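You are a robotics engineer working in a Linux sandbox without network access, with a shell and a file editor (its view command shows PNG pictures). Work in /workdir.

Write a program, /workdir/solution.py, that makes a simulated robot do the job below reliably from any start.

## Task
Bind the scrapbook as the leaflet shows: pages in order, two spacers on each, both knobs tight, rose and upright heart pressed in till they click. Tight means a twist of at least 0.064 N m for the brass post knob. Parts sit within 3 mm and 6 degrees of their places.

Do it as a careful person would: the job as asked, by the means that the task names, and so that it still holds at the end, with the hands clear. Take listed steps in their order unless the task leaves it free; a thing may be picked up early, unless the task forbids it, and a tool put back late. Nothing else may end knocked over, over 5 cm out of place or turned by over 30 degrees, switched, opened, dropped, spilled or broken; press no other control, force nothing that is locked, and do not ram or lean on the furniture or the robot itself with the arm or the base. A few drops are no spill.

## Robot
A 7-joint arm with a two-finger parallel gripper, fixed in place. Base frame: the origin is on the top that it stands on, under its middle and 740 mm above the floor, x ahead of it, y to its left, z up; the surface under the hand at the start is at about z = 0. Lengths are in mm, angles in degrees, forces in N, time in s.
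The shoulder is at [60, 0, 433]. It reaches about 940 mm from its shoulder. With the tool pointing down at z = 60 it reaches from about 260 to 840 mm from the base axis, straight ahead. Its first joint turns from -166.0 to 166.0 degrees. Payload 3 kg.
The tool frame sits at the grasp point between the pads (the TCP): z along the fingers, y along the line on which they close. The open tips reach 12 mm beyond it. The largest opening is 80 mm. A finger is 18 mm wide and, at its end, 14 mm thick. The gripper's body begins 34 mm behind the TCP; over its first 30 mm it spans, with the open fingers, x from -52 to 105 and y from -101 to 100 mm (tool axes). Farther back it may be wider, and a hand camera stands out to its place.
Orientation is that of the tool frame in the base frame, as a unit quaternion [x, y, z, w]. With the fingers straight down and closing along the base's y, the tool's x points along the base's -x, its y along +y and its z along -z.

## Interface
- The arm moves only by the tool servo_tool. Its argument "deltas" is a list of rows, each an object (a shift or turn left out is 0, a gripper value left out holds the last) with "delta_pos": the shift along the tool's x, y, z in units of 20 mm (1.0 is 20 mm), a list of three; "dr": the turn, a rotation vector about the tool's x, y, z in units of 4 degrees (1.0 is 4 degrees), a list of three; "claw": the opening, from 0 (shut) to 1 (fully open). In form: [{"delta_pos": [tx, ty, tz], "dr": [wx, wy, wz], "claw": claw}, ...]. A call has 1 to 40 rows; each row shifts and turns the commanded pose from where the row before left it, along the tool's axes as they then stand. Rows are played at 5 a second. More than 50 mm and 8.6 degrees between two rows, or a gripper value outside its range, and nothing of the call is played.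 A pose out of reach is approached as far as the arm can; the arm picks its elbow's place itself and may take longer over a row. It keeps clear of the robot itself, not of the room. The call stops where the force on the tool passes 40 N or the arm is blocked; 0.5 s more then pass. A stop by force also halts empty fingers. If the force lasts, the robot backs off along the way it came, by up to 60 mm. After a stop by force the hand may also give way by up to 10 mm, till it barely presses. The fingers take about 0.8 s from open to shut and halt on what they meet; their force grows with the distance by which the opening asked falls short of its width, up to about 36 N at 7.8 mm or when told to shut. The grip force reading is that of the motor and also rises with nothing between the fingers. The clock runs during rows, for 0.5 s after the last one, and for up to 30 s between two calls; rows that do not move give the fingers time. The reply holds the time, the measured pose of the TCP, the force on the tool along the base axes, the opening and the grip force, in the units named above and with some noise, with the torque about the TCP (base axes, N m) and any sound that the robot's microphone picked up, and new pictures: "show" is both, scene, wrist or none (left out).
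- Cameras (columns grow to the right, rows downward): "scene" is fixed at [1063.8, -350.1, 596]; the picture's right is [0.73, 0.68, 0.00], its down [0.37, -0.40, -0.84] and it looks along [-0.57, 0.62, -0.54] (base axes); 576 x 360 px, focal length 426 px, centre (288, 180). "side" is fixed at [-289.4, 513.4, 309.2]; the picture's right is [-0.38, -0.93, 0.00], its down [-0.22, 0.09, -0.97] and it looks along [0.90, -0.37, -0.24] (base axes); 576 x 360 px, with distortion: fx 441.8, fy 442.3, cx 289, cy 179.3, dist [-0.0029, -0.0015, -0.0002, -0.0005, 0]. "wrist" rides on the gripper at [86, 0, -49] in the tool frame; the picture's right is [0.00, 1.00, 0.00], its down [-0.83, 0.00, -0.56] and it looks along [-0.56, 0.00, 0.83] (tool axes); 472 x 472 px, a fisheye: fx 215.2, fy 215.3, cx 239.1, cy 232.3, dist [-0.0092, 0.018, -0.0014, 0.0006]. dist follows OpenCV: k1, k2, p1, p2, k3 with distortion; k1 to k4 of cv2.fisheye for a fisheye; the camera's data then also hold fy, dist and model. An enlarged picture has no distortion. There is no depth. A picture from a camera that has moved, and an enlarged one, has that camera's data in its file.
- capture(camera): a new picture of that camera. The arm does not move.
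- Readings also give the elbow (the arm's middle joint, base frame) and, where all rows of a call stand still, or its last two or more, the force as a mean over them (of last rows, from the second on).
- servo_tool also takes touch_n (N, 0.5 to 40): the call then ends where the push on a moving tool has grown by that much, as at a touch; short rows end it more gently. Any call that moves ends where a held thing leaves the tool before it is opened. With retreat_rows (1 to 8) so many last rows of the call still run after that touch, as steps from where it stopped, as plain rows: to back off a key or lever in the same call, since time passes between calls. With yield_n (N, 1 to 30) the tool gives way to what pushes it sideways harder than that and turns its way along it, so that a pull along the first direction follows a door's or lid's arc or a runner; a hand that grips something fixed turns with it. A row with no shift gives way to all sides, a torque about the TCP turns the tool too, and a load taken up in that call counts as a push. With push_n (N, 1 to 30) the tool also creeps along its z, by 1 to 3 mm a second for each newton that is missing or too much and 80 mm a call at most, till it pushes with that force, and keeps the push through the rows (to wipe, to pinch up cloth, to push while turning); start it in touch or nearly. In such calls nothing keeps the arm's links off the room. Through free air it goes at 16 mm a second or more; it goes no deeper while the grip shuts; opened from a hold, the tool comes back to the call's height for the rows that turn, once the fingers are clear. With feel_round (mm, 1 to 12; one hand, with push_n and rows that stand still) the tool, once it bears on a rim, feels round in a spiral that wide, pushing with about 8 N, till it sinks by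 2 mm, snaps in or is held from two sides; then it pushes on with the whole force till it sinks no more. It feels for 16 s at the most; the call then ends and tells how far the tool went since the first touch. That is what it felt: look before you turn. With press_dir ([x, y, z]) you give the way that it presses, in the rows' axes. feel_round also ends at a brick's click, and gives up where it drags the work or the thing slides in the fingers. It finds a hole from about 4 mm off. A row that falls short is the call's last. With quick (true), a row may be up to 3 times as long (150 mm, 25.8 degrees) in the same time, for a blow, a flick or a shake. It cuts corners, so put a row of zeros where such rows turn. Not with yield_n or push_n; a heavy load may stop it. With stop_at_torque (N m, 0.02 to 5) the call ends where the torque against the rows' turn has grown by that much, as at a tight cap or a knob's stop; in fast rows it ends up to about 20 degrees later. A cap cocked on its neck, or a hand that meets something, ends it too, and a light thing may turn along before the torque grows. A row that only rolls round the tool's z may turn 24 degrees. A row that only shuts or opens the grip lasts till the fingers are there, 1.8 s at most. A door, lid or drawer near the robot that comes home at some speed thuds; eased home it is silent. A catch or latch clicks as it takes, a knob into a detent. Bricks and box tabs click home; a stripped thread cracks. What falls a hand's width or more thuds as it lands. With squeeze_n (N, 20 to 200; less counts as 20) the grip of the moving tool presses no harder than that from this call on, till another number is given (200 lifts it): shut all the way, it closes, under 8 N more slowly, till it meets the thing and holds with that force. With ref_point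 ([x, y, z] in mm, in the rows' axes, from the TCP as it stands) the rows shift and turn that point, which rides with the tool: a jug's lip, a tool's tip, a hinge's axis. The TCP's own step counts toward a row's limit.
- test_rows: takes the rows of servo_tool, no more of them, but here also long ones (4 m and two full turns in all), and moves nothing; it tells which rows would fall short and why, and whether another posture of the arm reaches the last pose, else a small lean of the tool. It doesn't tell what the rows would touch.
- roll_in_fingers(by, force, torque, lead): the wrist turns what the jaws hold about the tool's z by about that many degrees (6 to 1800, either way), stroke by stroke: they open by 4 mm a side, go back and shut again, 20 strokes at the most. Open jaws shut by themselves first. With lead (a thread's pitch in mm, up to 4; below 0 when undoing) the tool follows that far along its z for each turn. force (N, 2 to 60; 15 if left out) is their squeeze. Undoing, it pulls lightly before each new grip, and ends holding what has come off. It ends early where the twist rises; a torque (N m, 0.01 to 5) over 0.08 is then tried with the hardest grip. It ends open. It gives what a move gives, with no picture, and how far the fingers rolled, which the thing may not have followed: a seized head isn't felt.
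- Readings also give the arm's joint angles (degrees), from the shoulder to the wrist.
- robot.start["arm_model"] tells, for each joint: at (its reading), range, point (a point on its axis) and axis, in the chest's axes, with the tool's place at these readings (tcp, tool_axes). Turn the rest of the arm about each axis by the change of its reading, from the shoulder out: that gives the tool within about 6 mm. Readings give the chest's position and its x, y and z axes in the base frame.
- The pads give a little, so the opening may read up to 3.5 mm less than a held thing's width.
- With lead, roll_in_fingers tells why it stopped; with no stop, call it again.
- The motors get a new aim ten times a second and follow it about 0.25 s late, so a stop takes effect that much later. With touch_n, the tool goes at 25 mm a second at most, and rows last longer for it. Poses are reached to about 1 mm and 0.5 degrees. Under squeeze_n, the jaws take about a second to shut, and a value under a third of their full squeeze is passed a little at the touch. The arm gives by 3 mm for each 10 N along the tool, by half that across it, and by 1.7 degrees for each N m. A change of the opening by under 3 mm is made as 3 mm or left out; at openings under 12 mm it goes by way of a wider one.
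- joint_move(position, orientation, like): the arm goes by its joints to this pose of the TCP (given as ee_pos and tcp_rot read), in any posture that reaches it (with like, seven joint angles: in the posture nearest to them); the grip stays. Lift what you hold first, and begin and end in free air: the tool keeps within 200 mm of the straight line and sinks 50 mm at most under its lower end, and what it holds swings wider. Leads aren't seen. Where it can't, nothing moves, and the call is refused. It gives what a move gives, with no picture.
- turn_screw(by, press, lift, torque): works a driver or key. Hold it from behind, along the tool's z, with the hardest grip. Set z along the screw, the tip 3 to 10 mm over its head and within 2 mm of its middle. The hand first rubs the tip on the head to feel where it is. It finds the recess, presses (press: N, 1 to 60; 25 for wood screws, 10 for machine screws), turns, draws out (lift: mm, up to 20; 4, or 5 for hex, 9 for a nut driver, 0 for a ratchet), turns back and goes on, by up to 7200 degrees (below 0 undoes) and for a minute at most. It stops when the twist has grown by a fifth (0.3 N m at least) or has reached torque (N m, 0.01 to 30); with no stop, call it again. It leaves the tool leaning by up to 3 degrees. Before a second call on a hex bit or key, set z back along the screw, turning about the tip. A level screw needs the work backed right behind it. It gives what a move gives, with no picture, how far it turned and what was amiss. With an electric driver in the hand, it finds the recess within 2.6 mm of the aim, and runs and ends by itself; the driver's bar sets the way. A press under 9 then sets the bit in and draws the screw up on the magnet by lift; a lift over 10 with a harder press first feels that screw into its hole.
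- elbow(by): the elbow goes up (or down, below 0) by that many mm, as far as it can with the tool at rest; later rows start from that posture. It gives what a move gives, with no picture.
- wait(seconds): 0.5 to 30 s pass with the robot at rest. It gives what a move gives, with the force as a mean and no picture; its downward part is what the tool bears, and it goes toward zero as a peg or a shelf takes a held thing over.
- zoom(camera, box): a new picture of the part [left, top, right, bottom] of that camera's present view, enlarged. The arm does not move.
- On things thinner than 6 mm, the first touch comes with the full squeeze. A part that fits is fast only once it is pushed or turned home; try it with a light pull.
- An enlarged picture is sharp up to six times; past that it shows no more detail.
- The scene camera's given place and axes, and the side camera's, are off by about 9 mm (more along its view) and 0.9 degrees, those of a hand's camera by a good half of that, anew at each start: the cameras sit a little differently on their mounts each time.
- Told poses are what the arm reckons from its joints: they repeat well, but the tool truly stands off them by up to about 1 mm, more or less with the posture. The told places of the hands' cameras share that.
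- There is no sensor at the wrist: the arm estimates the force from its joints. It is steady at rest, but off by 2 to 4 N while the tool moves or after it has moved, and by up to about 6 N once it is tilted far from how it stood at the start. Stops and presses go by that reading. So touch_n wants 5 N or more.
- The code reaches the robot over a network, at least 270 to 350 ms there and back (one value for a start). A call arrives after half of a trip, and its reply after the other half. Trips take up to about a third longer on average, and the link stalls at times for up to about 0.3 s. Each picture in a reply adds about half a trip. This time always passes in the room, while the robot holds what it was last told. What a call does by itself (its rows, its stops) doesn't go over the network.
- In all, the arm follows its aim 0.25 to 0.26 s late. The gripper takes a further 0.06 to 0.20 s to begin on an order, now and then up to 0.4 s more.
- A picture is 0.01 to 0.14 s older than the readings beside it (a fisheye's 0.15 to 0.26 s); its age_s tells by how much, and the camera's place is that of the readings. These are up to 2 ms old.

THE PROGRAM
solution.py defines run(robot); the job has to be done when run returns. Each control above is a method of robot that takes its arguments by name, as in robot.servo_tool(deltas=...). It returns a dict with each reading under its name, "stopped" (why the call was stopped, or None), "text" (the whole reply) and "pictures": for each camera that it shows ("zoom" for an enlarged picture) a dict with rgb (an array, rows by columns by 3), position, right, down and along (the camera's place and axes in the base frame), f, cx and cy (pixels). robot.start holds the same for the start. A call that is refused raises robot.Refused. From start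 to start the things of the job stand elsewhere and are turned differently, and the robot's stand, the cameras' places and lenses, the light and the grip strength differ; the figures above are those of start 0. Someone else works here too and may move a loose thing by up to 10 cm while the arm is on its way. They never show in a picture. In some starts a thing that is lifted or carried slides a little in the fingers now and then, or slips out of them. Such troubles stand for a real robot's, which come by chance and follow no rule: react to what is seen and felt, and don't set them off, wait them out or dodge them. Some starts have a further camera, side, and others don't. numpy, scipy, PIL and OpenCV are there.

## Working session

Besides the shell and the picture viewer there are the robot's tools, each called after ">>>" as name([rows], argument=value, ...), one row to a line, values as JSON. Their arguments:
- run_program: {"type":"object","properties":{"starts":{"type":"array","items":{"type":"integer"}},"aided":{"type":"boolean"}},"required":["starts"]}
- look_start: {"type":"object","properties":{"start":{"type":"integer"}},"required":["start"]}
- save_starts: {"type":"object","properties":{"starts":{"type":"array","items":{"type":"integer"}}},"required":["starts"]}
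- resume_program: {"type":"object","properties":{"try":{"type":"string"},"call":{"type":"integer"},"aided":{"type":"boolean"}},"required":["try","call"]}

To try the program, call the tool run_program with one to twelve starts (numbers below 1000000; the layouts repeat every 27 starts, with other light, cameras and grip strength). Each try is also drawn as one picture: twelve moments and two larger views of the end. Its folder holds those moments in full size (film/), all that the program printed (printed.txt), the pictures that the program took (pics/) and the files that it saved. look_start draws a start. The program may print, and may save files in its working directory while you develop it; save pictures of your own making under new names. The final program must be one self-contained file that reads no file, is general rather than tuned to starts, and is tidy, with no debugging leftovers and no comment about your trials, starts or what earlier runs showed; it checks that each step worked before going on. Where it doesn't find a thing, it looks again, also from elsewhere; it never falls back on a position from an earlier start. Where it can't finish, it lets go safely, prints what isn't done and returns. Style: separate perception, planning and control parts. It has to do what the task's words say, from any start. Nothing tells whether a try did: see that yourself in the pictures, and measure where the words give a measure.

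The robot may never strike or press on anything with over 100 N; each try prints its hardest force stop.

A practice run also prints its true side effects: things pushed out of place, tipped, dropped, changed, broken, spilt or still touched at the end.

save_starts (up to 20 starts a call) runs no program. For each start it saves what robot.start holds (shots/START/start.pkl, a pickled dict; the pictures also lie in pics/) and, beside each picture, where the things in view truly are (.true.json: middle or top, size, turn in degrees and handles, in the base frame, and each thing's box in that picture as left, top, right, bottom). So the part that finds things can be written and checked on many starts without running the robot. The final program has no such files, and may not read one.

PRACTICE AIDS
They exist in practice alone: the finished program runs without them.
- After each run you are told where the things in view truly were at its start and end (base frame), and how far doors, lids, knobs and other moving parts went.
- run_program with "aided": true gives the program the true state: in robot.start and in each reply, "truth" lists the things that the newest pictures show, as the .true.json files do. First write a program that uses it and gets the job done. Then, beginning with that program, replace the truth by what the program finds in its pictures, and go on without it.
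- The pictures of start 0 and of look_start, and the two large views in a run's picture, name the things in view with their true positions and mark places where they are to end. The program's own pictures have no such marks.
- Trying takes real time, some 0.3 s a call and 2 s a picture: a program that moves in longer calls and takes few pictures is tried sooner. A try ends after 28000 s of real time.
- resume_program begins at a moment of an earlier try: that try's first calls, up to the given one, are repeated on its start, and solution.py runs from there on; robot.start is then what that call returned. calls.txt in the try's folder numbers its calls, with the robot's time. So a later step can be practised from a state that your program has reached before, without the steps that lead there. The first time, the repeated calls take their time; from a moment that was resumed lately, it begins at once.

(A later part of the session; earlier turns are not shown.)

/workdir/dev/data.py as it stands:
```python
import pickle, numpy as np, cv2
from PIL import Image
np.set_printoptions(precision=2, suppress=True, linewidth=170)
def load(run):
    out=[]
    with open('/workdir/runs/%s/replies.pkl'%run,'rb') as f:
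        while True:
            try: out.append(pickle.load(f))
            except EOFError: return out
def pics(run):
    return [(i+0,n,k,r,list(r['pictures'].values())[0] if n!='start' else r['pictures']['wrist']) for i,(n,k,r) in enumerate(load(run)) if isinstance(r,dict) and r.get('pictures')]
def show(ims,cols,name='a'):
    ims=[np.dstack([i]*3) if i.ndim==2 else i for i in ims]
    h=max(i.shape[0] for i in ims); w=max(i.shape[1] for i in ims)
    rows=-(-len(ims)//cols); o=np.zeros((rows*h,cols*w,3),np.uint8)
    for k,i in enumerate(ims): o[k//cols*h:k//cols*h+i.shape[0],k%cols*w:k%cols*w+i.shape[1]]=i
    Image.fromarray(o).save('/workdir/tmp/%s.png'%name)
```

```bash
cd /workdir; cat src/f_plan.py; cat dev/x4.py; cat dev/lib.py; cat dev/rec.py
```

```text
# ======================================================================================
# Planning
# ======================================================================================

def wrist_of(hand):
    return hand[:3, 3] - 210 * hand[:3, 2] - SHOULDER


def twist_of(hand):
    """How far the hand is turned on the wrist; near 47 and 407 the last joint is at its end."""
    return (heading_of(hand) - bearing(wrist_of(hand)) - 47) % 360 + 47


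def strain(hand):
    """0 for a pose that the arm takes with ease, 1 at the limit of what it can do."""
    wrist, fingers, twist = wrist_of(hand), hand[:3, 2], twist_of(hand)
    lengthwise = wrist @ fingers
    crosswise = np.sqrt(wrist @ wrist - lengthwise ** 2) - WRIST_OFFSET
    reach = np.hypot(lengthwise, crosswise)
    forearm = np.arccos(min(1, (reach ** 2 + FOREARM ** 2 - UPPER_ARM ** 2) / (2 * FOREARM * reach)))
    bent_back = np.degrees(forearm - np.arctan2(crosswise, lengthwise))
    return max(0, (275 - reach) / 60, (reach - 680) / 39, (92 - twist) / 50, (twist - 362) / 50,
               (bent_back - 6) / 15)


def box_points(low, high, step):
    """Points on the front and the sides of a box in the tool's axes."""
    spans = [np.linspace(a, b, int(np.ceil((b - a) / step)) + 1) for a, b in zip(low, high)]
    points = np.stack(np.meshgrid(*spans), -1).reshape(-1, 3)
    return points[(points[:, 0] == low[0]) | (points[:, 0] == high[0]) | (points[:, 2] == high[2])]


@functools.cache
def hand_points(narrow, wide, berth=2.5):
    """Points on the hand, with a berth round its body and the fingers anywhere between two openings."""
    fingers = [box_points(low, high, 3) for low, high in finger_boxes(narrow, wide)]
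    body = [box_points(low - berth, high + berth, 5.5 if high[2] > -50 else 11)
            for low, high in BODY_BOXES]
    wrist = [ring(100, -150, 30), ring(140, -150, 40), ring(140, -250, 40)]
    return np.vstack([*fingers, *body, *wrist])


def carried_points(kind, hold):
    """Points on a held part, in the tool's axes."""
    underside = lattice(PAGE[0], 120, *COVER[2:], 0, 8) if kind.sheet else kind.points[:0]
    return apply(np.linalg.inv(hold), np.vstack([kind.points, underside]))


class Room:
    """A map of heights over the table, in cells of 1 mm, to keep the hand off all that is there."""

    CORNER, SIZE = np.array([-560, -380]), np.array([1220, 880])

    def __init__(self, scene):
        self.book, self.grown = scene.book, {}
        self.frame = pose(at=(*-self.CORNER, MAT_TOP)) @ np.linalg.inv(scene.book)
        self.heights = np.zeros(self.SIZE, np.float32)
        for solid in scene.solids():
            self.draw(apply(self.frame, solid))

    def draw(self, solid):
        low = np.clip(np.floor(solid[:, :2].min(0)), 0, self.SIZE - 1).astype(int)
        high = np.clip(np.ceil(solid[:, :2].max(0)) + 1, low + 1, self.SIZE).astype(int)
        xs, ys = np.mgrid[low[0]:high[0], low[1]:high[1]] + 0.5
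        top = np.full(xs.shape, np.inf)
        for a, b, c, d in ConvexHull(np.vstack([solid, solid * [1, 1, 0] - UP])).equations:
            if c > -0.5:
                top = np.minimum(top, -(a * xs + b * ys + d) / max(c, 1e-3))
        cells = self.heights[low[0]:high[0], low[1]:high[1]]
        np.maximum(cells, top, out=cells, casting='same_kind')

    def above(self, points, margin):
        """How high points are above whatever stands within a margin of them."""
        if margin not in self.grown:
            self.grown[margin] = cv2.dilate(self.heights, disc(margin))
        local = apply(self.frame, points)
        cells = np.clip(local[:, :2].astype(int), 0, self.SIZE - 1)
        return local[:, 2] - self.grown[margin][cells[:, 0], cells[:, 1]]

    def clearance(self, hand, points, margin):
        return float(self.above(apply(hand, points), margin).min())

    def in_sight(self, eye, point):
        return self.above(np.linspace(point + 22 * unit(eye - point), eye, 40), 3).min() > 0

    def openness(self):
        return cv2.distanceTransform(np.uint8(self.heights < MAT_TOP + 32), cv2.DIST_L2, 5)

    def headroom(self, point):
        """How far a point is from all that is tall enough to meet the gripper's body."""
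        return self.openness[tuple(apply(self.frame, point)[:2].astype(int))]

    def free_spots(self, radius):
        """Points on the mat or the table with nothing else within a radius."""
        grid = lattice(MAT[0], MAT[1], -220, MAT[3] - 60, 0, 22)
        cells = (grid[:, :2] - self.CORNER).astype(int)
        spots = []
        for level in (MAT_TOP, 0):
            even = np.uint8(np.abs(self.heights - level) < 0.5)
            free = cv2.distanceTransform(even, cv2.DIST_L2, 5)[cells[:, 0], cells[:, 1]] > radius
            spots += list(apply(self.book, grid[free] + (level - MAT_TOP) * UP))
        return spots


def swing(a, b):
    """Poses from a to b on an arc about the arm's base, the hand turning the way that it can."""
    turn = twist_of(b) - twist_of(a) + bearing(wrist_of(b)) - bearing(wrist_of(a))
    poses = line(a, b, 35, 8, turn)
    ends = [(level_distance(end[:2, 3], SHOULDER), bearing(end[:3, 3] - SHOULDER)) for end in (a, b)]
    for step, (radius, around) in zip(poses, np.linspace(*ends, len(poses) + 1)[1:]):
        step[:2, 3] = (SHOULDER + radius * spin(UP, around)[:, 0])[:2]
    return poses


def free_height(room, hand, points):
    """The least height of the TCP at which the hand can move about freely where it is."""
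    lowest = apply(hand, points)[:, 2].min() - MAT_TOP
    return hand[2, 3] - min(room.clearance(hand, points, 10) - 10, lowest - 36)


def route(room, start, goal, points):
    """Poses from start to goal: straight up, over whatever is in the way, and straight down."""
    height = max(free_height(room, step, points) for step in [start, *swing(start, goal)])
    top, over = (raised(end, max(0, height - end[2, 3])) for end in (start, goal))
    up = [*line(start, top, 40, 8), top] if top[2, 3] > start[2, 3] + 2 else []
    down = [over, *line(over, goal, 30, 8)] if over[2, 3] > goal[2, 3] + 2 else [goal]
    return up + swing(top, over) + down


def hover_over(room, hand, points, least):
    """The pose straight above, from which the hand can go elsewhere."""
    return raised(hand, max(least, free_height(room, hand, points) - hand[2, 3]))


def viewpoints(room, point, slant, distance, heading, pitch, unlike=None):
    """Poses of the hand, best first, from which the camera sees a point.

    The point is to lie at about a distance from the camera, and at a slant to the fingers' way.
    Heading and pitch are wishes. The view is to differ from that of the eye named as unlike.
    """
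    options = []
    for turn, lean, extra in itertools.product(range(-165, 181, 15), {pitch, *range(-30, 46, 15)},
                                               (0, 25, 60)):
        axes = hand_axes(heading + turn, lean)
        sight = CAMERA_ON_HAND[:3, 3] + (distance + extra) * spin(Y, -slant)[:, 2]
        hand = pose(axes, point - axes @ sight)
        cost = abs(turn) / 60 + abs(lean - pitch) / 15 + extra / 30
        options += [(cost + 4 * strain(hand), hand)] if strain(hand) < 0.9 else []
    points = hand_points(0, FULL_OPENING)
    for _, hand in sorted(options, key=lambda option: option[0]):
        eye = apply(hand, CAMERA_ON_HAND[:3, 3])
        if (free_height(room, hand, points) < hand[2, 3] + 1 and room.in_sight(eye, point)
                and (unlike is None or angle(eye - point, unlike - point) > 24)):
            yield hand


Hold = namedtuple('Hold', 'cost matrix width makeshift')  # the matrix: the hand in the part's frame
Stance = namedtuple('Stance', 'cost hand')
Pick = namedtuple('Pick', 'cost hold grasp drop')
FINGER_GAP = 4
STEEPEST = -np.cos(np.radians(63))  # the upward part of the fingers' way when they lean the most


def width_across(kind, hold):
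    return round(np.ptp((kind.solids[0] if kind.sheet else kind.points) @ hold[:3, 1]))


@functools.cache
def holds_for(kind):
    """Ways to hold a kind of part, the surest first."""
    holds = []
    pitches = {sign * size for sign in (-1, 1)
               for size in (0, 7, 14, 20, 25, 31, 37, 46, 55, 64, 73, 90)}
    pitches |= {pitch + 180 for pitch in pitches if kind is not SPACER}
    slides = (0, -9, 9, -17, 17) if kind.sheet else (0,)
    for (rank, heading), pitch in itertools.product(enumerate(kind.headings), pitches):
        axes = hand_axes(heading, pitch)
        across = (kind.solids[0] - kind.middle) @ axes[:, 1]
        for slide, aside, depth in itertools.product(slides, (0, -3, 3, -6, 6), kind.depths):
            pinch = kind.middle + slide * spin(UP, heading)[:, 0]
            hold = pose(axes, pinch - axes @ (aside, -(across.min() + across.max()) / 2, depth))
            over_face = apply(hold, [[-9, 0, TIP], [9, 0, TIP]])[:, 2].min() - kind.solids[0][:, 2].min()
            if not kind.sheet or abs(pitch) < 40 and 0.9 < over_face < 2.7:
                cost = (abs(wrap(pitch)) / 22 + abs(slide) / 14 + abs(aside) / 5
                        + abs(depth - kind.depths[0]) / 1.5 + 2 * (rank // 2)
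                        + max(0, -wrap(pitch)) / 30)  # the camera then sees the part edge on
                holds.append(Hold(cost, hold, round(np.ptp(across)), False))
    return sorted(holds, key=lambda hold: hold.cost)


def makeshift_holds(thing):
    """Ways to pinch a small part just as it lies, good enough to carry it to an open spot."""
    holds = []
    pitches = (*range(-16, 17, 4), 23, -23, 32, -32, 42)
    for heading, pitch in itertools.product(range(0, 360, 5), pitches):
        axes = hand_axes(heading, pitch)
        points = apply(thing.place, thing.kind.points) @ axes
        left, right = (points[across > across.max() - 0.7] for across in (-points[:, 1], points[:, 1]))
        span, (x, y, _) = right.mean(0) - left.mean(0), (left.mean(0) + right.mean(0)) / 2
        skew, depth = angle(span, Y), max(left[:, 2].min(), right[:, 2].min())
        for aside, overlap in itertools.product((0, -2, 2, -4, 4, -6, 6), (5.5, 4, 2.5)):
            if skew < 26 and abs(aside) + abs(span[0]) / 2 < 8:
                hand = pose(axes, axes @ (x + aside, y, depth + overlap - TIP))
                cost = skew / 8 + abs(span[0]) + abs(pitch) / 22 + abs(aside) / 3 + (5.5 - overlap) / 1.5
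                holds.append(Hold(cost, np.linalg.inv(thing.place) @ hand,
                                  round(np.ptp(points[:, 1])), True))
    return sorted(holds, key=lambda hold: hold.cost)


def alike(kind, place):
    """The poses that count as the same for a part; for a round one, its y axis is level in the first."""
    if not kind.round:
        return [place]
    if kind is SPACER and tilt(place) > 90:
        place = place @ FLIPPED
    uphill = bearing(place[2, :2]) if tilt(place) > 3 else 0
    places = [place @ pose(spin(UP, uphill + turn)) for turn in range(0, 360, 15)]
    return places + [one @ FLIPPED for one in places if kind is SPACER and tilt(place) > 65]


def stances(room, hands, width, now, rise=0.0, berth=2.5, cant=0.26):
    """Those poses of the hand that are free and in reach, best first.

    The hand may stay higher by the rise. The cant limits how far off level the fingers close.
    """
    points, found = hand_points(width, min(width + 2 * FINGER_GAP, FULL_OPENING), berth), []
    for hand in hands:
        if abs(hand[2, 1]) > cant or hand[2, 2] > STEEPEST:
            continue
        effort = max(strain(hand), strain(raised(hand, 50)))
        lift = max(0.0, 0.4 - room.clearance(hand, points, 1)) if effort < 1 else np.inf
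        if lift <= rise:
            hand = raised(hand, lift)
            crowding = sum(room.clearance(hand, points, margin) < 0 for margin in (2, 4, 7))
            turning = abs(twist_of(hand) - twist_of(now)) / 200
            found.append(Stance(3 * effort + 0.7 * crowding + lift / 8 + turning + abs(hand[2, 1]), hand))
    return sorted(found, key=lambda stance: stance.cost)


def seat_stances(room, kind, hold, seat, now, spare=0.0):
    """Where the hand may let go of a part that it puts in its seat, best first.

    A small part may be let go a little above its seat; the spare is kept back from that.
    """
    hands = [place @ hold for place in alike(kind, seat)]
    if kind is KNOB:
        if np.linalg.norm(hold[:2, 3]) > 1.5 or angle(hold[:3, 2], -UP) > 4:  # it would not spin true
            return []
        return stances(room, [hand for hand in hands if 140 < twist_of(hand) < 320], 25, now)
    to_post_top = POST_TOP - apply(np.linalg.inv(room.book), seat[:3, 3])[2]
    rise = 0 if kind.sheet else (min(24, to_post_top - 6) if kind is SPACER else 5.0) - spare
    return stances(room, hands, width_across(kind, hold), now, rise)


def usual_axes(kind, hold):
    """How a held part is best let go: the usual way up, as far as both fingers can stay level."""
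    closing = kind.usual @ hold[:3, 1]
    return turn_between(closing, closing * [1, 1, 0]) @ kind.usual


def shortfall(kind, hold):
    """By about how many degrees the hand, low over the table, fails to turn a part the usual way up."""
    hand = usual_axes(kind, hold) @ hold[:3, :3]
    pitch = np.clip(wrap(bearing((-hand[2, 2], hand[2, 0])) - 15) + 15, -25, 55)
    return angle(hold[:3, :3] @ hand_axes(0, pitch)[2], kind.usual[2])


def rest_stances(room, kind, hold, now):
    """Where the hand may put a part down so that it comes to lie the usual way, best first."""
    spots = room.free_spots(92 if kind.sheet else 42) or room.free_spots(82 if kind.sheet else 25)
    spots.sort(key=lambda spot: abs(level_distance(spot, now[:3, 3]) - 110) + 10 * (MAT_TOP - spot[2])
               + 1.5 * awkwardness(spot) + 12 * max(0, 115 - room.headroom(spot)))
    turns = (0, 180) if kind.sheet else range(0, 360, 30)
    far_off = shortfall(kind, hold) > 30  # it has to be tipped over an edge, so each degree counts
    rise, weight = (11.0, 0.3) if far_off else (4.0, 0.07)
    usual, found = usual_axes(kind, hold), []
    for rest in sorted(range(-176, 177, 4 if far_off else 8), key=abs):
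        tipped = usual @ spin(hold[:3, 1], rest)
        if found and weight * abs(rest) > min(stance.cost for stance in found):
            break
        if (tipped @ hold[:3, 2])[2] > STEEPEST:
            continue
        low = -(kind.points - kind.middle) @ (UP if kind.sheet else tipped[2])  # a sheet swings flat
        hands = []
        for spot, turn in itertools.product(spots[:30:5], turns):
            axes = spin(UP, yaw(room.book) + turn) @ tipped
            hands.append(pose(axes, spot + low.max() * UP - axes @ kind.middle) @ hold)
        found += [Stance(cost + weight * abs(rest), hand)
                  for cost, hand in stances(room, hands, width_across(kind, hold), now, rise)]
    return sorted(found, key=lambda stance: stance.cost)


def varied(options, poses_of):
    """Leaves out each option whose poses are much like those of an earlier one."""
< truncated lines 298-329 >
... key=lambda pick: pick.cost)
    yield from with_rests(room, thing.kind, indirect)
    holds = [] if thing.kind.sheet else makeshift_holds(thing)
    for berth in (2.5, 0.5):
        picks = (Pick(hold.cost + cost, hold, hand, None) for hold in holds
                 for cost, hand in stances(room, [thing.place @ hold.matrix], hold.width, now, 0, berth))
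        yield from with_rests(room, thing.kind, itertools.islice(picks, 300))


def plan_picks(room, thing, seat, now):
    """The best ways to pick a part up that really differ."""
    picks = varied(picks_by_cost(room, thing, seat, now), lambda pick: [pick.grasp, pick.drop])
    return itertools.islice(picks, 40)


def plan_drags(room, thing, now):
    """Ways to draw a sheet into easier reach under the shut fingers: their pose on it, and the shift."""
    face, drags = thing.kind.solids[0][:, 2].min(), []
    footprint = apply(thing.place, lattice(PAGE[0], 120, *COVER[2:], 0, 8))
    spots = apply(thing.place, [(10, 0, face), *((60, y, face + BLOCK_THICK) for y in (-16, 0, 16))])
    ways = [length * way for length in (90, 55) for way in ring(1, 0, 18)]
    for spot, way in itertools.product(spots, ways):
        gain = awkwardness(thing.middle) - awkwardness(thing.middle + way)
        swept = np.vstack([footprint + share * way for share in (0.2, 0.4, 0.6, 0.8, 1)])
        swept[:, 2] = spot[2] - room.above(spot[None], 1)[0]
        if gain > 25 and room.above(swept, 3).min() > -1:
            drags.append((-gain / 20 - (spot - thing.middle) @ unit(way) / 30, spot, way))
    for _, spot, way in sorted(drags, key=lambda drag: drag[0])[:12]:
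        leans = [hand_axes(turn, pitch) for turn in range(0, 360, 20) for pitch in (0, -12, -22, 15, 30)]
        hands = [pose(axes, spot - axes @ (9 * -np.sign(axes[2, 0].round(2)), 0, TIP)) for axes in leans]
        hands = [hand for hand in hands if all(
            room.clearance(shifted(hand, share * way + 1.5 * UP), hand_points(0, 0), 6) > 0
            for share in np.linspace(0, 1, 10))]
        for _, hand in stances(room, hands, 0, now)[:2]:
            yield hand, way


def awkwardness(point):
    """How far a point lies outside the ring in which the arm works with ease."""
    return max(0.0, abs(level_distance(point, SHOULDER) - 480) - 60)
# staged drops: parts are let fall, while moving, on their way to the book
import random
def stage(w, rng, chance):
    done = set()
    go = Worker.run_along
    def run_along(self, poses, opening=None):
        if self.held is not None and self.step.name not in done and len(poses) > 3:
            done.add(self.step.name)
            if rng.random() < chance(self.held):
                n = min(39, max(2, int(len(poses) * rng.uniform(0.55, 1.0))))
                arm = self.arm; rows = arm.rows([*poses[:n], poses[n - 1]])
                rows[max(0, n - 2)]['claw'] = min(1, (arm.width + 9) / 80)
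                arm.act(arm.robot.servo_tool, deltas=rows); arm.aim = arm.hand
                say('STAGED DROP', self.held.name, _b(np.linalg.inv(self.scene.book) @ arm.hand @ np.linalg.inv(self.hold)))
                arm.follow([arm.aim] * 2); arm.lift(15); arm.set_opening(0)
                raise Trouble('staged drop')
        return go(self, poses, opening)
    Worker.run_along = run_along
_real = _run
def _run(robot):
    stage(None, random.Random(int(robot.start['ee_pos'][0] * 10)), lambda k: 0.3 if k is SPACER else 0.7 if k.sheet and k is not FRONT_COVER else 0.9)
    _real(robot)
MOST_TRIES = 10
import sys,glob,os
sys.path.insert(0,'/workdir/dev')
from data import *
_src=''.join(open(f).read() for f in sorted(glob.glob('/workdir/src/*.py')))
open('/workdir/tmp/all.py','w').write(_src)
exec(compile(_src,'/workdir/tmp/all.py','exec'))
def rgb(t):
    l,g,r=np.moveaxis(t,-1,0); R=l+(g+2*r)/3
    return np.clip(np.exp(np.stack([R,R-r,R-r-g],-1))-14,0,255).astype(np.uint8)
def views_of(run):
    L=load(run); m=Mount(L[0][2]['pictures']['wrist']); out=[]; w=80
    for i,(n,k,r) in enumerate(L):
        if not isinstance(r,dict): continue
        w=r.get('width',w)
        if n!='start' and r.get('pictures'):
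            v=View(list(r['pictures'].values())[0],m,w); v.n=i; v.reply=r; out.append(v)
    return m,out,L

def old(name,m):
    d=pickle.load(open('/workdir/runs/%s.pkl'%name,'rb')); v=View(d['pic'],m,d['st'].get('width',80)); v.truth=d.get('truth'); return v
def mount4():
    m=Mount(pickle.load(open('/workdir/shots/4/start.pkl','rb'))['pictures']['wrist'])
    m.error=pose(Rotation.from_rotvec([0.5,0.19,-0.03],degrees=True).as_matrix(),[-0.5,-1.75,8.3]); return m
def draw(view,shape,place,scale=1,im=None,colour=(0,255,255),text=None):
    im=cv2.resize(view.lens['rgb'],None,fx=scale,fy=scale,interpolation=cv2.INTER_CUBIC) if im is None else im
    P=apply(place,shape.edges_seen_from(apply(np.linalg.inv(place),view.eye))[:,:3]); P=P[view.sees(P)]
    for u,v in view.pixels(P)*scale:
        cv2.circle(im,(int(u*16-8),int(v*16-8)),12,colour,-1,cv2.LINE_AA,4)
    if text: cv2.putText(im,text,(3,14),0,.45,(255,255,0))
    return im
def brief(p):
    return '%s tilt %.1f yaw %.1f'%(np.round(p[:3,3],1),tilt(p),yaw(p))
def family_report(fam,P,V,reach=1.0):
  for n,rows in fam.items():
    sh=rows if isinstance(rows,Shape) else Shape([rows])
    Ps=P if isinstance(P,list) else [P]*len(V)
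    fs=[find_edges(sh,p,v,reach) for p,v in zip(Ps,V)]
    f=np.vstack(fs); ac=np.vstack([a[:,3:6]@p[:3,:3] for a,p in zip(fs,Ps)])
    out=[]
    for name,sel in (('+x',ac[:,0]>0),('-x',ac[:,0]<0),('+y',ac[:,1]>0),('-y',ac[:,1]<0)):
        out.append(sel*ac[:,0 if 'x' in name else 1])
    A=np.c_[np.array(out).T,ac[:,2]]
    st=solve(A,f[:,6],f[:,7],0.2,np.eye(5)*1,np.zeros(5)); r=f[:,6]-A@st
    print('%8s'%n,'d(+x,-x,+y,-y,z)',st,'res',np.median(abs(r)).round(2),'distinct',f[:,7].mean().round(2))
import json
def truth_of(start):
    out={}
    for f in sorted(glob.glob('/workdir/shots/%d/pics/*.true.json'%start)):
        d=json.load(open(f)); d=d['things'] if isinstance(d,dict) and 'things' in d else d
        for t in d:
            if 'centre' in t: out[(t['name'],tuple(t['centre']))]=t
    return list(out.values())
def tri(V,px):
    A=np.zeros((3,3)); b=np.zeros(3)
    for v,p in zip(V,px):
        if p is None: continue
        r=v.rays(p); M=np.eye(3)-np.outer(r,r); A+=M; b+=M@v.eye
    return np.linalg.solve(A,b)
def flat(v,frame,xr,yr,res=20,grid=2,gain=True):
    xs,ys=np.meshgrid(np.arange(*xr,1/res),np.arange(yr[1],yr[0],-1/res))
    im=rgb(v.tones_at(apply(frame,np.dstack([xs,ys,0*xs]))))
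    if gain: im=np.clip((im/255.)**0.7*300,0,255).astype(np.uint8)
    for x in np.arange(np.ceil(xr[0]/grid)*grid,xr[1],grid):
        cv2.putText(im,'%g'%x,(int((x-xr[0])*res),10),0,.35,(0,255,255))
        for y in np.arange(np.ceil(yr[0]/grid)*grid,yr[1],grid):
            cv2.circle(im,(int((x-xr[0])*res),int((yr[1]-y)*res)),1,(0,255,255),-1); cv2.putText(im,'%g'%y,(0,int((yr[1]-y)*res)),0,.35,(0,255,255))
    return im
import re
KINDS={k.name:k for k in SHEETS+SMALL_PARTS+[BACK_COVER]}
def state_of(run,n=None):
    fs=sorted(glob.glob('/workdir/runs/%s/state_*.pkl'%run),key=lambda f:int(f.split('_')[-1][:-4]))
    fs=[f for f in fs if n is None or int(f.split('_')[-1][:-4])<=n]
    d=pickle.load(open(fs[-1],'rb')); S=Scene(d['book']); S.leaflet=d['leaflet']
    def un(T):
        out=[]
        for k,p,s,t in T: out.append(Thing(KINDS[k],p,s)); out[-1].tries=t
        return out
    S.loose,S.built=un(d['loose']),S.built+un([q for q in d['built'] if q[0]!='back cover']); return S,d
_cache={}
def view_at(run,n):
    """the picture of call n"""
    if run not in _cache:
        _cache.clear(); L=load(run); m=Mount(state_of(run)[1]['lens']); m.error=state_of(run)[1]['error']; _cache[run]=L,m
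    L,m=_cache[run]
    w=[r['width'] for _,_,r in L[:n+1] if isinstance(r,dict) and 'width' in r][-1]
    v=View(list(L[n][2]['pictures'].values())[-1],m,w); v.n=n; return v
def events(run,prefix):
    """(line, numbers of the picture calls before it, step)"""
    out=[]; P=[]; step=''
    for l in open('/workdir/runs/%s/log.txt'%run):
        m=re.match(r'  #(\d+) w\d+ (zoom|capture)',l)
        if m: P.append(int(m.group(1)))
        if '======== ' in l: step=l.split('======== ')[1].split(' (')[0]
        if l.startswith(prefix): out.append((l.strip(),P[-8:],step))
    return out
def bright(im,scale=1,g=0.6):
    im=cv2.resize(im,None,fx=scale,fy=scale,interpolation=cv2.INTER_CUBIC)/255.; im=np.clip(im,0,1)**g
    return np.clip(im/np.percentile(im,99.5)*255,0,255).astype(np.uint8)
def held_place(line,v,group='expected'):
    m=re.match(r'< measure_hold part at (\[.*?\]) z-axis (\[.*?\]) ([\d.]+) \(expected part at (\[.*?\]) z-axis (\[.*?\])\)',line)
    a,za,s,b,zb=map(eval,m.groups())
    if group=='expected': a,za=b,zb
    z=np.sin(np.radians(za)); z=np.r_[z,-np.sqrt(1-z@z)]
    return v.hand@pose(turn_between(-UP,z)@np.diag([1.,-1,-1]),a)


# ---- development wrapper
import pickle as _pickle, time as _time, sys as _sys, traceback as _tb
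_LOG = [None]
def say(*a):
    print(*a, file=_LOG[0] or _sys.stdout, flush=True)
class Recorder:
    def __init__(self, robot):
        self._r, self.start, self.Refused = robot, robot.start, robot.Refused
        self._f = open('replies.pkl', 'wb'); _LOG[0] = open('log.txt', 'w'); self._n = 0; self._t0 = _time.time()
        _pickle.dump(('start', {}, robot.start), self._f)
    def __getattr__(self, name):
        def call(**k):
            self._n += 1
            short = ' '.join('%s=%s' % (a, len(b) if a == 'deltas' else np.round(b, 2).tolist() if isinstance(b, list) else b) for a, b in k.items() if a != 'camera')
            try:
                r = getattr(self._r, name)(**k)
            except self.Refused as e:
                _pickle.dump((name, k, str(e)), self._f); say('  #%d' % self._n, name, short, 'REFUSED', e); raise
            _pickle.dump((name, k, r), self._f); self._f.flush()
            keep = [l for l in r['text'].split('\n') if not l.startswith(('chest', 'elbow', 'tcp_rot', 'joints allow', 'torque', 'grasp_f', 'truth', 'picture'))]
            text = ' ; '.join(keep).replace('ee_pos: ', '').replace('wrist_force: ', 'F').replace('joint angles: ', 'q').replace('width: ', 'w').replace('time: ', 't')
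            say('  #%d w%d' % (self._n, _time.time() - self._t0), name.replace('servo_tool', 'go'), short, text[:420])
            return r
        return call
def _b(p):
    return 'None' if p is None else '%s t%.1f y%.1f' % (np.round(p[:3, 3], 1).tolist(), tilt(p), yaw(p))
def _h(p):
    return 'None' if p is None else '%s h%.0f p%.0f tw%.0f' % (np.round(p[:3, 3], 1).tolist(), heading_of(p), pitch_of(p), twist_of(p))
def _inhand(h):
    p = np.linalg.inv(h)
    return 'part at %s z-axis %s' % (np.round(p[:3, 3], 2).tolist(), np.round(np.degrees(np.arcsin(np.clip(p[:2, 2], -1, 1))), 1).tolist())
def _spy(owner, name, after=None, before=None):
    f = owner[name] if isinstance(owner, dict) else getattr(owner, name)
    def g(*a, **k):
        if before: say('>', name, before(*a, **k))
        t = _time.process_time(); r = f(*a, **k); t = _time.process_time() - t
        if after: say('<', name, after(r, *a, **k), '(%.1fs)' % t if t > 1 else '')
        return r
    if isinstance(owner, dict): owner[name] = g
    else: setattr(owner, name, g)
_G = globals()
_spy(_G, 'find_book', lambda r, *a: _b(r))
_spy(_G, 'sharpen_book', lambda r, *a: '%s %.2f' % (_b(r[0]), r[1]))
_spy(Worker, 'measure_book', lambda r, s, b: '%s %s mount %s %s' % (r, _b(s.scene.book), np.round(s.arm.mount.error[:3, 3], 2), np.round(Rotation.from_matrix(s.arm.mount.error[:3, :3]).as_rotvec(degrees=True), 2)))
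_spy(Scene, 'take_stock', lambda r, s, v: 'leaflet %s ' % _b(np.linalg.inv(s.book) @ s.leaflet) + '; '.join('%s %s %s' % (t.kind.name, np.round(t.middle).astype(int).tolist(), '%.1f' % t.strength if t.rough else 't%.0f' % tilt(t.place)) for t in s.loose))
_spy(_G, 'recognise', lambda r, *a: '%s %s' % (r[0].name, _b(r[1])))
_spy(_G, 'is_there', lambda r, k, p, V: '%s %s %s %s' % (r, k.name, _b(p), [round(agreement(k.shape, p, [v]), 2) for v in V]))
_spy(Worker, 'choose_pick', lambda r, *a: 'None' if r is None else 'MAKESHIFT ' * r.hold.makeshift + 'cost %.1f w%d %s grasp %s drop %s' % (r.cost, r.hold.width, _inhand(r.hold.matrix), _h(r.grasp), _h(r.drop)))
_spy(_G, 'measure_hold', lambda r, k, e, v: '%s %.2f (expected %s) turn %.1f' % (_inhand(r[0]), r[1], _inhand(e), apart(r[0], e)[1]))
_spy(_G, 'find_on_seat', lambda r, k, s, v: '%s %.2f' % (_b(np.linalg.inv(s) @ r[0]), r[1]))
for _n in ('insert', 'thread'): _spy(Binder, _n, lambda r, s, d: '%s depth %.1f left %.1f' % (r, s.entry(d)[2, 3] - s.arm.hand[2, 3], s.arm.hand[2, 3] - d[2, 3]), lambda s, d: _h(d))
_spy(Scene, 'sight_cover', lambda r, s, v, p: '%s %.2f' % (_b(np.linalg.inv(s.book) @ s.top_sheet.place), agreement(COVER_SHAPE, s.top_sheet.place, v)))
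_spy(_G, 'spot_by_parallax', lambda r, *a: np.round(r).tolist())
_spy(_G, 'is_sheet', lambda r, k, p, V: '%s %s %s %s' % (r, k.name, _b(p), [round(agreement(k.shape, p, [v]), 2) for v in facing_views(k, p, V)]))
_spy(_G, 'find_fallen_sheet', lambda r, *a: _b(r))
def _snap(s, st):
    pack = lambda T: [(t.kind.name, t.place, t.strength, t.tries) for t in T]
    n = s.arm.robot._n
    _pickle.dump(dict(step=st.name, book=s.scene.book, leaflet=s.scene.leaflet, loose=pack(s.scene.loose), built=pack(s.scene.built), error=s.arm.mount.error, aim=s.arm.aim, offset=s.arm.offset, lens=s.arm.mount.lens, surveys=s.surveys), open('state_%d.pkl' % n, 'wb'))
    return '======== %s (call %d)' % (st.name, n)
_spy(Binder, 'do', None, _snap)
for _n in ('press', 'straddle'): _spy(Binder, _n, None, lambda *a: '')
for _n in ('survey', 'recover', 'put_down', 'unwind', 'drag'): _spy(Worker, _n, None, lambda *a: '')
_print = print
def print(*a, **k):
    if 'file' not in k: _print('!!', *a, file=_LOG[0] or _sys.stdout, flush=True)
    if _LOG[0] or 'file' in k: _print(*a, **k)
def resumed(robot, path):
    d = _pickle.load(open(path, 'rb')); K = {k.name: k for k in SHEETS + SMALL_PARTS + [BACK_COVER]}
    start = dict(robot.start); start['pictures'] = {'wrist': d['lens']}; robot.start = start
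    w = Binder(robot); w.arm.aim, w.arm.offset, w.arm.mount.error, w.surveys = d['aim'], d['offset'], d['error'], d['surveys']
    w.scene = S = Scene(d['book']); S.leaflet = d['leaflet']
    for name in ('loose', 'built'):
        for k, p, s, t in [q for q in d[name] if q[0] != 'back cover']:
            getattr(S, name).append(Thing(K[k], p, s)); getattr(S, name)[-1].tries = t
    w.update_room(); steps = leaflet_steps()
    return w, steps[[s.name for s in steps].index(d['step']):]
_run = run
def run(robot):
    robot = Recorder(robot)
    try:
        _run(robot)
    except Exception:
        say(_tb.format_exc()); raise
    say('END')
_spy(Scene, 'sight_stack', lambda r, s, v: _b(None if r is None else np.linalg.inv(s.book) @ r))
_spy(Scene, 'threaded_hole', lambda r, s, p: str(r))
```

```bash
cd /workdir; sed -n 295,333p src/f_plan.py; cat src/g_arm.py; grep -n "ROBOT_STAND\|^AREA\|^MAT\b\|^MAT \|^MAT_TOP\|BEYOND_BOARD" src/a_head.py src/b_kit.py
```

```text
def varied(options, poses_of):
    """Leaves out each option whose poses are much like those of an earlier one."""
    given = []
    for option in options:
        poses = poses_of(option)
        if not any(all(within(a, b, 25, 10) for a, b in zip(poses, old)) for old in given):
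            given.append(poses)
            yield option


def with_rests(room, kind, picks):
    """The picks, best first, each with some places to put the part down."""
    for pick in varied(sorted(picks, key=lambda pick: pick.cost), lambda pick: [pick.grasp]):
        rests = varied(rest_stances(room, kind, pick.hold.matrix, pick.grasp), lambda rest: rest[1:])
        yield from (pick._replace(drop=rest.hand) for rest in itertools.islice(rests, 3))


def picks_by_cost(room, thing, seat, now):
    """Ways to pick a part up, best first: for its seat, or else to put it down in a better way."""
    places, direct, indirect = alike(thing.kind, thing.place), [], []
    for hold in holds_for(thing.kind):
        direct.sort(key=lambda pick: pick.cost)
        while direct and direct[0].cost < hold.cost + 0.6:
            yield direct.pop(0)
        hands = [place @ hold.matrix for place in places]
        grasps = stances(room, hands, hold.width, now, cant=0.65 if thing.kind.sheet else 0.26)[:3]
        sure = grasps and angle(hold.matrix[:3, 2], -UP) < (40 if thing.kind in CHARMS else 57)
        drops = seat_stances(room, thing.kind, hold.matrix, seat, grasps[0].hand, 1.0) if sure else []
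        for cost, hand in grasps:
            direct += [Pick(hold.cost + cost + drop.cost, hold, hand, drop.hand) for drop in drops[:2]]
            if not drops:
                unturned = 0.3 * shortfall(thing.kind, hold.matrix)
                indirect.append(Pick(hold.cost + cost + unturned, hold, hand, None))
    yield from sorted(direct, key=lambda pick: pick.cost)
    yield from with_rests(room, thing.kind, indirect)
    holds = [] if thing.kind.sheet else makeshift_holds(thing)
    for berth in (2.5, 0.5):
        picks = (Pick(hold.cost + cost, hold, hand, None) for hold in holds


# ======================================================================================
# Control
# ======================================================================================

class Arm:
    """Moves the hand, works the gripper and takes pictures."""

    MOST_ROWS = 40
    GIVE = 0.35  # mm for each N of push

    def __init__(self, robot):
        self.robot, self.reading = robot, robot.start
        picture = robot.start['pictures']['wrist']
        self.mount = Mount(picture)
        self.offset = np.zeros(3)  # from the told place of the TCP to that which the camera implies
        self.aim = self.view_of(picture).hand  # the commanded pose
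        self.clicked = False

    def call(self, control, **arguments):
        try:
            return control(**arguments)
        except self.robot.Refused as refusal:
            raise Trouble(f'the robot refused a call ({refusal})') from refusal

    def act(self, control, **arguments):
        """Makes a call that moves the arm, and takes note of its readings and of any click."""
        self.reading = self.call(control, **arguments)
        self.clicked |= any(news.startswith('heard') and ('snap' in news or 'click' in news)
                            for news in self.reading['text'].splitlines())

    @property
    def hand(self):
        return shifted(hand_pose(self.reading), self.offset)

    @property
    def width(self):
        return self.reading['width']

    def view_of(self, picture):
        view = View(picture, self.mount, self.width)
        self.offset = view.hand[:3, 3] - self.reading['ee_pos']
        return view

    def capture(self):
        return self.view_of(self.call(self.robot.capture, camera='wrist')['pictures']['wrist'])

    def zoom(self, point, radius):
        """An enlarged picture of what lies within a radius of a point."""
        camera, size = self.mount.camera(self.hand), self.mount.lens['rgb'].shape[0]
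        half = np.clip(radius / np.linalg.norm(point - camera[:3, 3]) * self.mount.lens['f'], 40, 130)
        middle = np.clip(to_pixels(self.mount.lens, camera, point), half, size - half)
        corners = [int(round(value)) for value in (*(middle - half), *(middle + half))]
        return self.view_of(self.call(self.robot.zoom, camera='wrist', box=corners)['pictures']['zoom'])

    def rows(self, poses):
        steps = [np.linalg.inv(a) @ b for a, b in zip([self.aim, *poses], poses)]
        return [{'delta_pos': (step[:3, 3] / 20).tolist(),
                 'dr': (Rotation.from_matrix(step[:3, :3]).as_rotvec(degrees=True) / 4).tolist()}
                for step in steps]

    def reaches(self, poses):
        """Whether the arm can follow the poses from where it is."""
        kept = np.unique(np.linspace(0, len(poses) - 1, self.MOST_ROWS).round().astype(int))
        try:
            reply = self.robot.test_rows(deltas=self.rows([poses[index] for index in kept]))
        except self.robot.Refused:
            return False
        return 'every row is in reach' in reply['text']

    def follow(self, poses, opening=None, **guards):
        """Plays the poses and a moment's rest; tells whether the hand got to the last of them."""
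        legs = zip([self.aim, *poses], [*poses, poses[-1]])
        poses = [step for start, end in legs for step in line(start, end, 48, 8.4)]
        for first in range(0, len(poses), self.MOST_ROWS):
            part = poses[first:first + self.MOST_ROWS]
            rows = self.rows(part)
            if opening is not None:
                rows[0]['claw'] = min(1.0, opening / FULL_OPENING)
            self.act(self.robot.servo_tool, deltas=rows, **guards)
            distance, turn = apart(self.hand, part[-1])
            self.aim = self.hand if self.reading['stopped'] or distance > 2.5 or turn > 2 else part[-1]
            if self.reading['stopped'] or distance > 12 or turn > 5:
                return False
        return True

    def jump(self, goal):
        """Goes to a pose by the joints, in whatever posture reaches it."""
        self.act(self.robot.joint_move, position=(goal[:3, 3] - self.offset).tolist(),
                 orientation=Rotation.from_matrix(goal[:3, :3]).as_quat().tolist())
        self.aim = self.hand

    def settle(self, goal, tolerance=0.35):
        """Nudges the hand till it is measured to be at a pose near by, or meets something."""
        for _ in range(4):
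            distance, turn = apart(self.hand, goal)
            if distance < tolerance and turn < 0.85 * tolerance:
                break
            if distance > 8 or turn > 5:
                raise Trouble('the hand is not where it was sent')
            if not self.follow([moved(self.aim, twist_between(self.hand, goal) * 0.85)], touch_n=8):
                return
        self.aim = goal

    def lower(self, goal, touch, slow=10.0, pace=2.5):
        """Goes straight to a pose, the last stretch slowly; tells whether nothing was in the way."""
        way = goal[:3, 3] - self.aim[:3, 3]
        near = shifted(goal, -unit(way) * min(slow, np.linalg.norm(way)))
        return self.follow(line(self.aim, near, 20, 4) + line(near, goal, pace, 4), touch_n=touch)

    def reach(self, goal, tolerance=0.35, slow=0.0):
        """Goes straight down to a pose and settles there; tells whether nothing was in the way."""
        if self.lower(goal, 8, slow, 3) or self.hand[2, 3] < goal[2, 3] + 1.5:
            self.settle(goal, tolerance)
        return apart(self.hand, goal)[0] < 1.8

    def lift(self, by):
        top = raised(self.aim, by)
        clear = raised(self.aim, min(by, 8))
        return self.follow(line(self.aim, clear, 4, 4) + line(clear, top, 20, 4))

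    def set_opening(self, opening, **guards):
        self.follow([self.aim], opening, **guards)

    def push(self, force, **guards):
        """Pushes straight down with a force, from where the hand is."""
        self.act(self.robot.servo_tool, deltas=[{'delta_pos': [0, 0, 0]}] * 8, push_n=force,
                 press_dir=(-self.aim[2, :3]).tolist(), **guards)
        self.aim = raised(self.hand, -force * self.GIVE)

    def roll(self, by, torque):
        """Screws what is between the fingers on or off; tells whether the twist rose to the torque."""
        self.act(self.robot.roll_in_fingers, by=by, force=15, torque=torque, lead=float(np.sign(by)))
        self.aim = self.hand
        return 'rose to the torque' in (self.reading['stopped'] or '')
src/b_kit.py:97:MAT_TOP, POST_TOP, POST_Y = 11.0, 66.0, 28.0
src/b_kit.py:163:MAT = (-291.5, 387.5, -84.5, 185.5)
src/b_kit.py:164:AREA = ((-500, 550), (-330, 300))  # where loose parts are looked for
src/b_kit.py:171:ROBOT_STAND = np.vstack([rectangle(-250, 150, -131, 220, z) for z in (0, 101)])
src/b_kit.py:211:BEYOND_BOARD = slab((555, 700, -120, 200), -MAT_TOP, 40)  # other people's things lie there
```

```bash
cd /workdir; grep -n "^!!\|STAGED\|========\|take_stock\|choose_pick" runs/030_start181/log.txt | tail -42 | cut -c1-250
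```

```text
1203:!! front cover: staged drop
1216:< take_stock leaflet [37.9, 216.1, -9.9] t0.5 y-1.2 knob [642, 182, 21] 2.8; knob [623, 236, 21] 2.7; rose [650, 323, 29] 2.5; knob [649, 392, 21] 2.8; spacer [603, 287, 17] 1.6 (5.7s)
1251:< choose_pick cost 0.2 w66 part at [-60.0, -0.0, 17.2] z-axis [0.0, -0.0] grasp [536.3, 259.6, 84.8] h26 p-8 tw359 drop [532.1, 244.5, 81.7] h-0 p0 tw332 
1289:> do ======== upper knob (call 1003)
1299:< choose_pick cost 0.9 w22 part at [0.0, -0.0, 6.0] z-axis [0.0, -0.0] grasp [642.7, 183.6, 25.2] h-5 p0 tw338 drop [472.1, 272.6, 82.5] h-15 p0 tw311 
1312:STAGED DROP knob [86.4, -6.6, 84.2] t0.9 y20.2
1316:!! upper knob: staged drop
1338:< take_stock leaflet [37.8, 216.2, -9.8] t0.5 y-1.3 rose [650, 324, 29] 2.6; knob [625, 236, 21] 2.9; spacer [622, 215, 17] 2.8; knob [648, 393, 21] 2.7 (5.7s)
1390:< choose_pick MAKESHIFT cost 9.3 w21 part at [-5.48, 0.0, 12.63] z-axis [32.0, 0.0] grasp [625.0, 236.9, 32.8] h130 p32 tw117 drop [358.0, 369.6, 32.5] h157 p32 tw117 (8.8s)
1414:< choose_pick cost 35.7 w22 part at [1.03, -0.0, 9.71] z-axis [31.0, -0.0] grasp [628.3, 212.6, 27.2] h-53 p-31 tw295 drop [537.0, 24.5, 21.9] h180 p53 tw178 (3.8s)
1440:< choose_pick cost 0.0 w22 part at [0.0, -0.0, 6.0] z-axis [0.0, -0.0] grasp [356.1, 370.4, 25.3] h-154 p0 tw154 drop [472.1, 272.6, 82.5] h-165 p0 tw161 
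1473:> do ======== lower knob (call 1143)
1483:< choose_pick cost 9.3 w22 part at [7.8, -0.0, 10.12] z-axis [64.0, -0.0] grasp [532.3, 22.5, 22.8] h-160 p-25 tw208 drop [606.4, 30.2, 15.3] h-150 p40 tw202 
1498:STAGED DROP knob [27.1, -221.1, 52.0] t45.9 y-148.4
1502:!! lower knob: staged drop
1515:< take_stock leaflet [37.7, 216.3, -9.8] t0.5 y-1.3 knob [649, 388, 21] 2.7; rose [648, 325, 29] 2.6; knob [502, -22, 10] 2.7 (2.6s)
1573:< choose_pick cost 10.7 w22 part at [1.91, -0.0, 7.42] z-axis [73.0, -0.0] grasp [503.3, -19.0, 18.1] h167 p-17 tw168 drop [580.5, 67.6, 15.6] h180 p49 tw174 
1600:< choose_pick cost 0.0 w22 part at [0.0, -0.0, 6.0] z-axis [0.0, -0.0] grasp [580.2, 66.8, 13.9] h179 p0 tw172 drop [472.0, 216.6, 82.5] h-165 p0 tw167 
1616:!! lower knob: stopped in row 8: the held thing left the tool; the commanded pose is now the measured one
1638:< take_stock leaflet [37.8, 216.4, -9.7] t0.5 y-1.3 rose [649, 324, 29] 2.6; knob [521, 132, 10] 1.7; knob [648, 393, 21] 2.7 (4.9s)
1708:< choose_pick cost 1.7 w22 part at [-0.68, -0.0, 6.12] z-axis [-20.0, -0.0] grasp [520.5, 130.0, 15.1] h-117 p-12 tw232 drop [616.9, 86.7, 14.7] h-120 p-20 tw237 (1.3s)
1737:< choose_pick cost 37.1 w22 part at [0.85, -0.0, 9.81] z-axis [25.0, -0.0] grasp [619.2, 86.3, 16.7] h-82 p-25 tw278 drop [580.6, 24.4, 18.0] h180 p51 tw178 (2.8s)
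1763:< choose_pick cost 7.7 w22 part at [1.8, -0.0, 7.12] z-axis [64.0, -0.0] grasp [574.4, 20.8, 17.6] h-156 p-26 tw206 drop [557.6, 27.4, 15.0] h-150 p48 tw200 
1793:< choose_pick cost 0.2 w22 part at [0.0, -0.0, 6.0] z-axis [0.0, -0.0] grasp [554.8, 25.4, 14.1] h-108 p0 tw249 drop [472.0, 216.6, 82.5] h-120 p0 tw212 
1825:> do ======== heart (call 1400)
1841:< choose_pick cost 0.0 w24 part at [2.0, -0.0, 12.5] z-axis [-0.0, -0.0] grasp [648.1, 391.5, 37.2] h-90 p-0 tw236 drop [532.3, 266.5, 88.9] h-91 p0 tw240 
1856:STAGED DROP heart [60.4, 19.8, 82.3] t0.1 y-0.3
1860:!! heart: staged drop
1873:< take_stock leaflet [37.8, 216.2, -9.7] t0.4 y-1.3 knob [605, 359, 21] 2.0; rose [648, 325, 29] 2.6 (3.3s)
1943:< choose_pick MAKESHIFT cost 5.8 w20 part at [4.69, -2.67, 6.76] z-axis [28.7, 61.3] grasp [604.0, 364.7, 27.0] h-70 p-0 tw256 drop [326.9, 334.3, 26.2] h-40 p28 tw256 (2.5s)
1956:!! heart: stopped in row 10: the held thing left the tool; the commanded pose is now the measured one
1978:< take_stock leaflet [37.6, 216.4, -9.6] t0.4 y-1.3 rose [650, 324, 29] 2.6; knob [290, 268, 21] 2.2; knob [650, 386, 21] 1.1 (6.7s)
2024:< choose_pick cost 27.5 w24 part at [6.12, 0.0, 5.53] z-axis [25.0, 0.0] grasp [287.1, 267.1, 26.7] h-13 p-25 tw309 drop [235.0, 370.6, 25.7] h-0 p54 tw271 (1.3s)
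2042:!! heart: there is no free spot for the heart
2048:!! heart: there is no free spot for the heart
2054:!! heart: there is no free spot for the heart
2059:!! heart: there is no free spot for the heart
2064:!! heart: there is no free spot for the heart
2094:< take_stock leaflet [37.9, 216.2, -9.7] t0.4 y-1.3 rose [648, 325, 29] 2.6; knob [333, 370, 21] 1.9 (3.7s)
2152:< choose_pick cost 4.9 w24 part at [-1.41, 0.0, 7.76] z-axis [73.0, -0.0] grasp [332.9, 371.5, 27.2] h-2 p-21 tw311 drop [305.3, 370.5, 26.3] h-0 p32 tw290 
2187:< choose_pick cost 2.7 w24 part at [-0.53, -0.0, 12.23] z-axis [-7.0, -0.0] grasp [314.8, 370.8, 28.0] h179 p34 tw135 drop [532.6, 262.6, 89.7] h-91 p-7 tw243 
2231:!! Stopped: too many tries. Not done: heart, rose.
```

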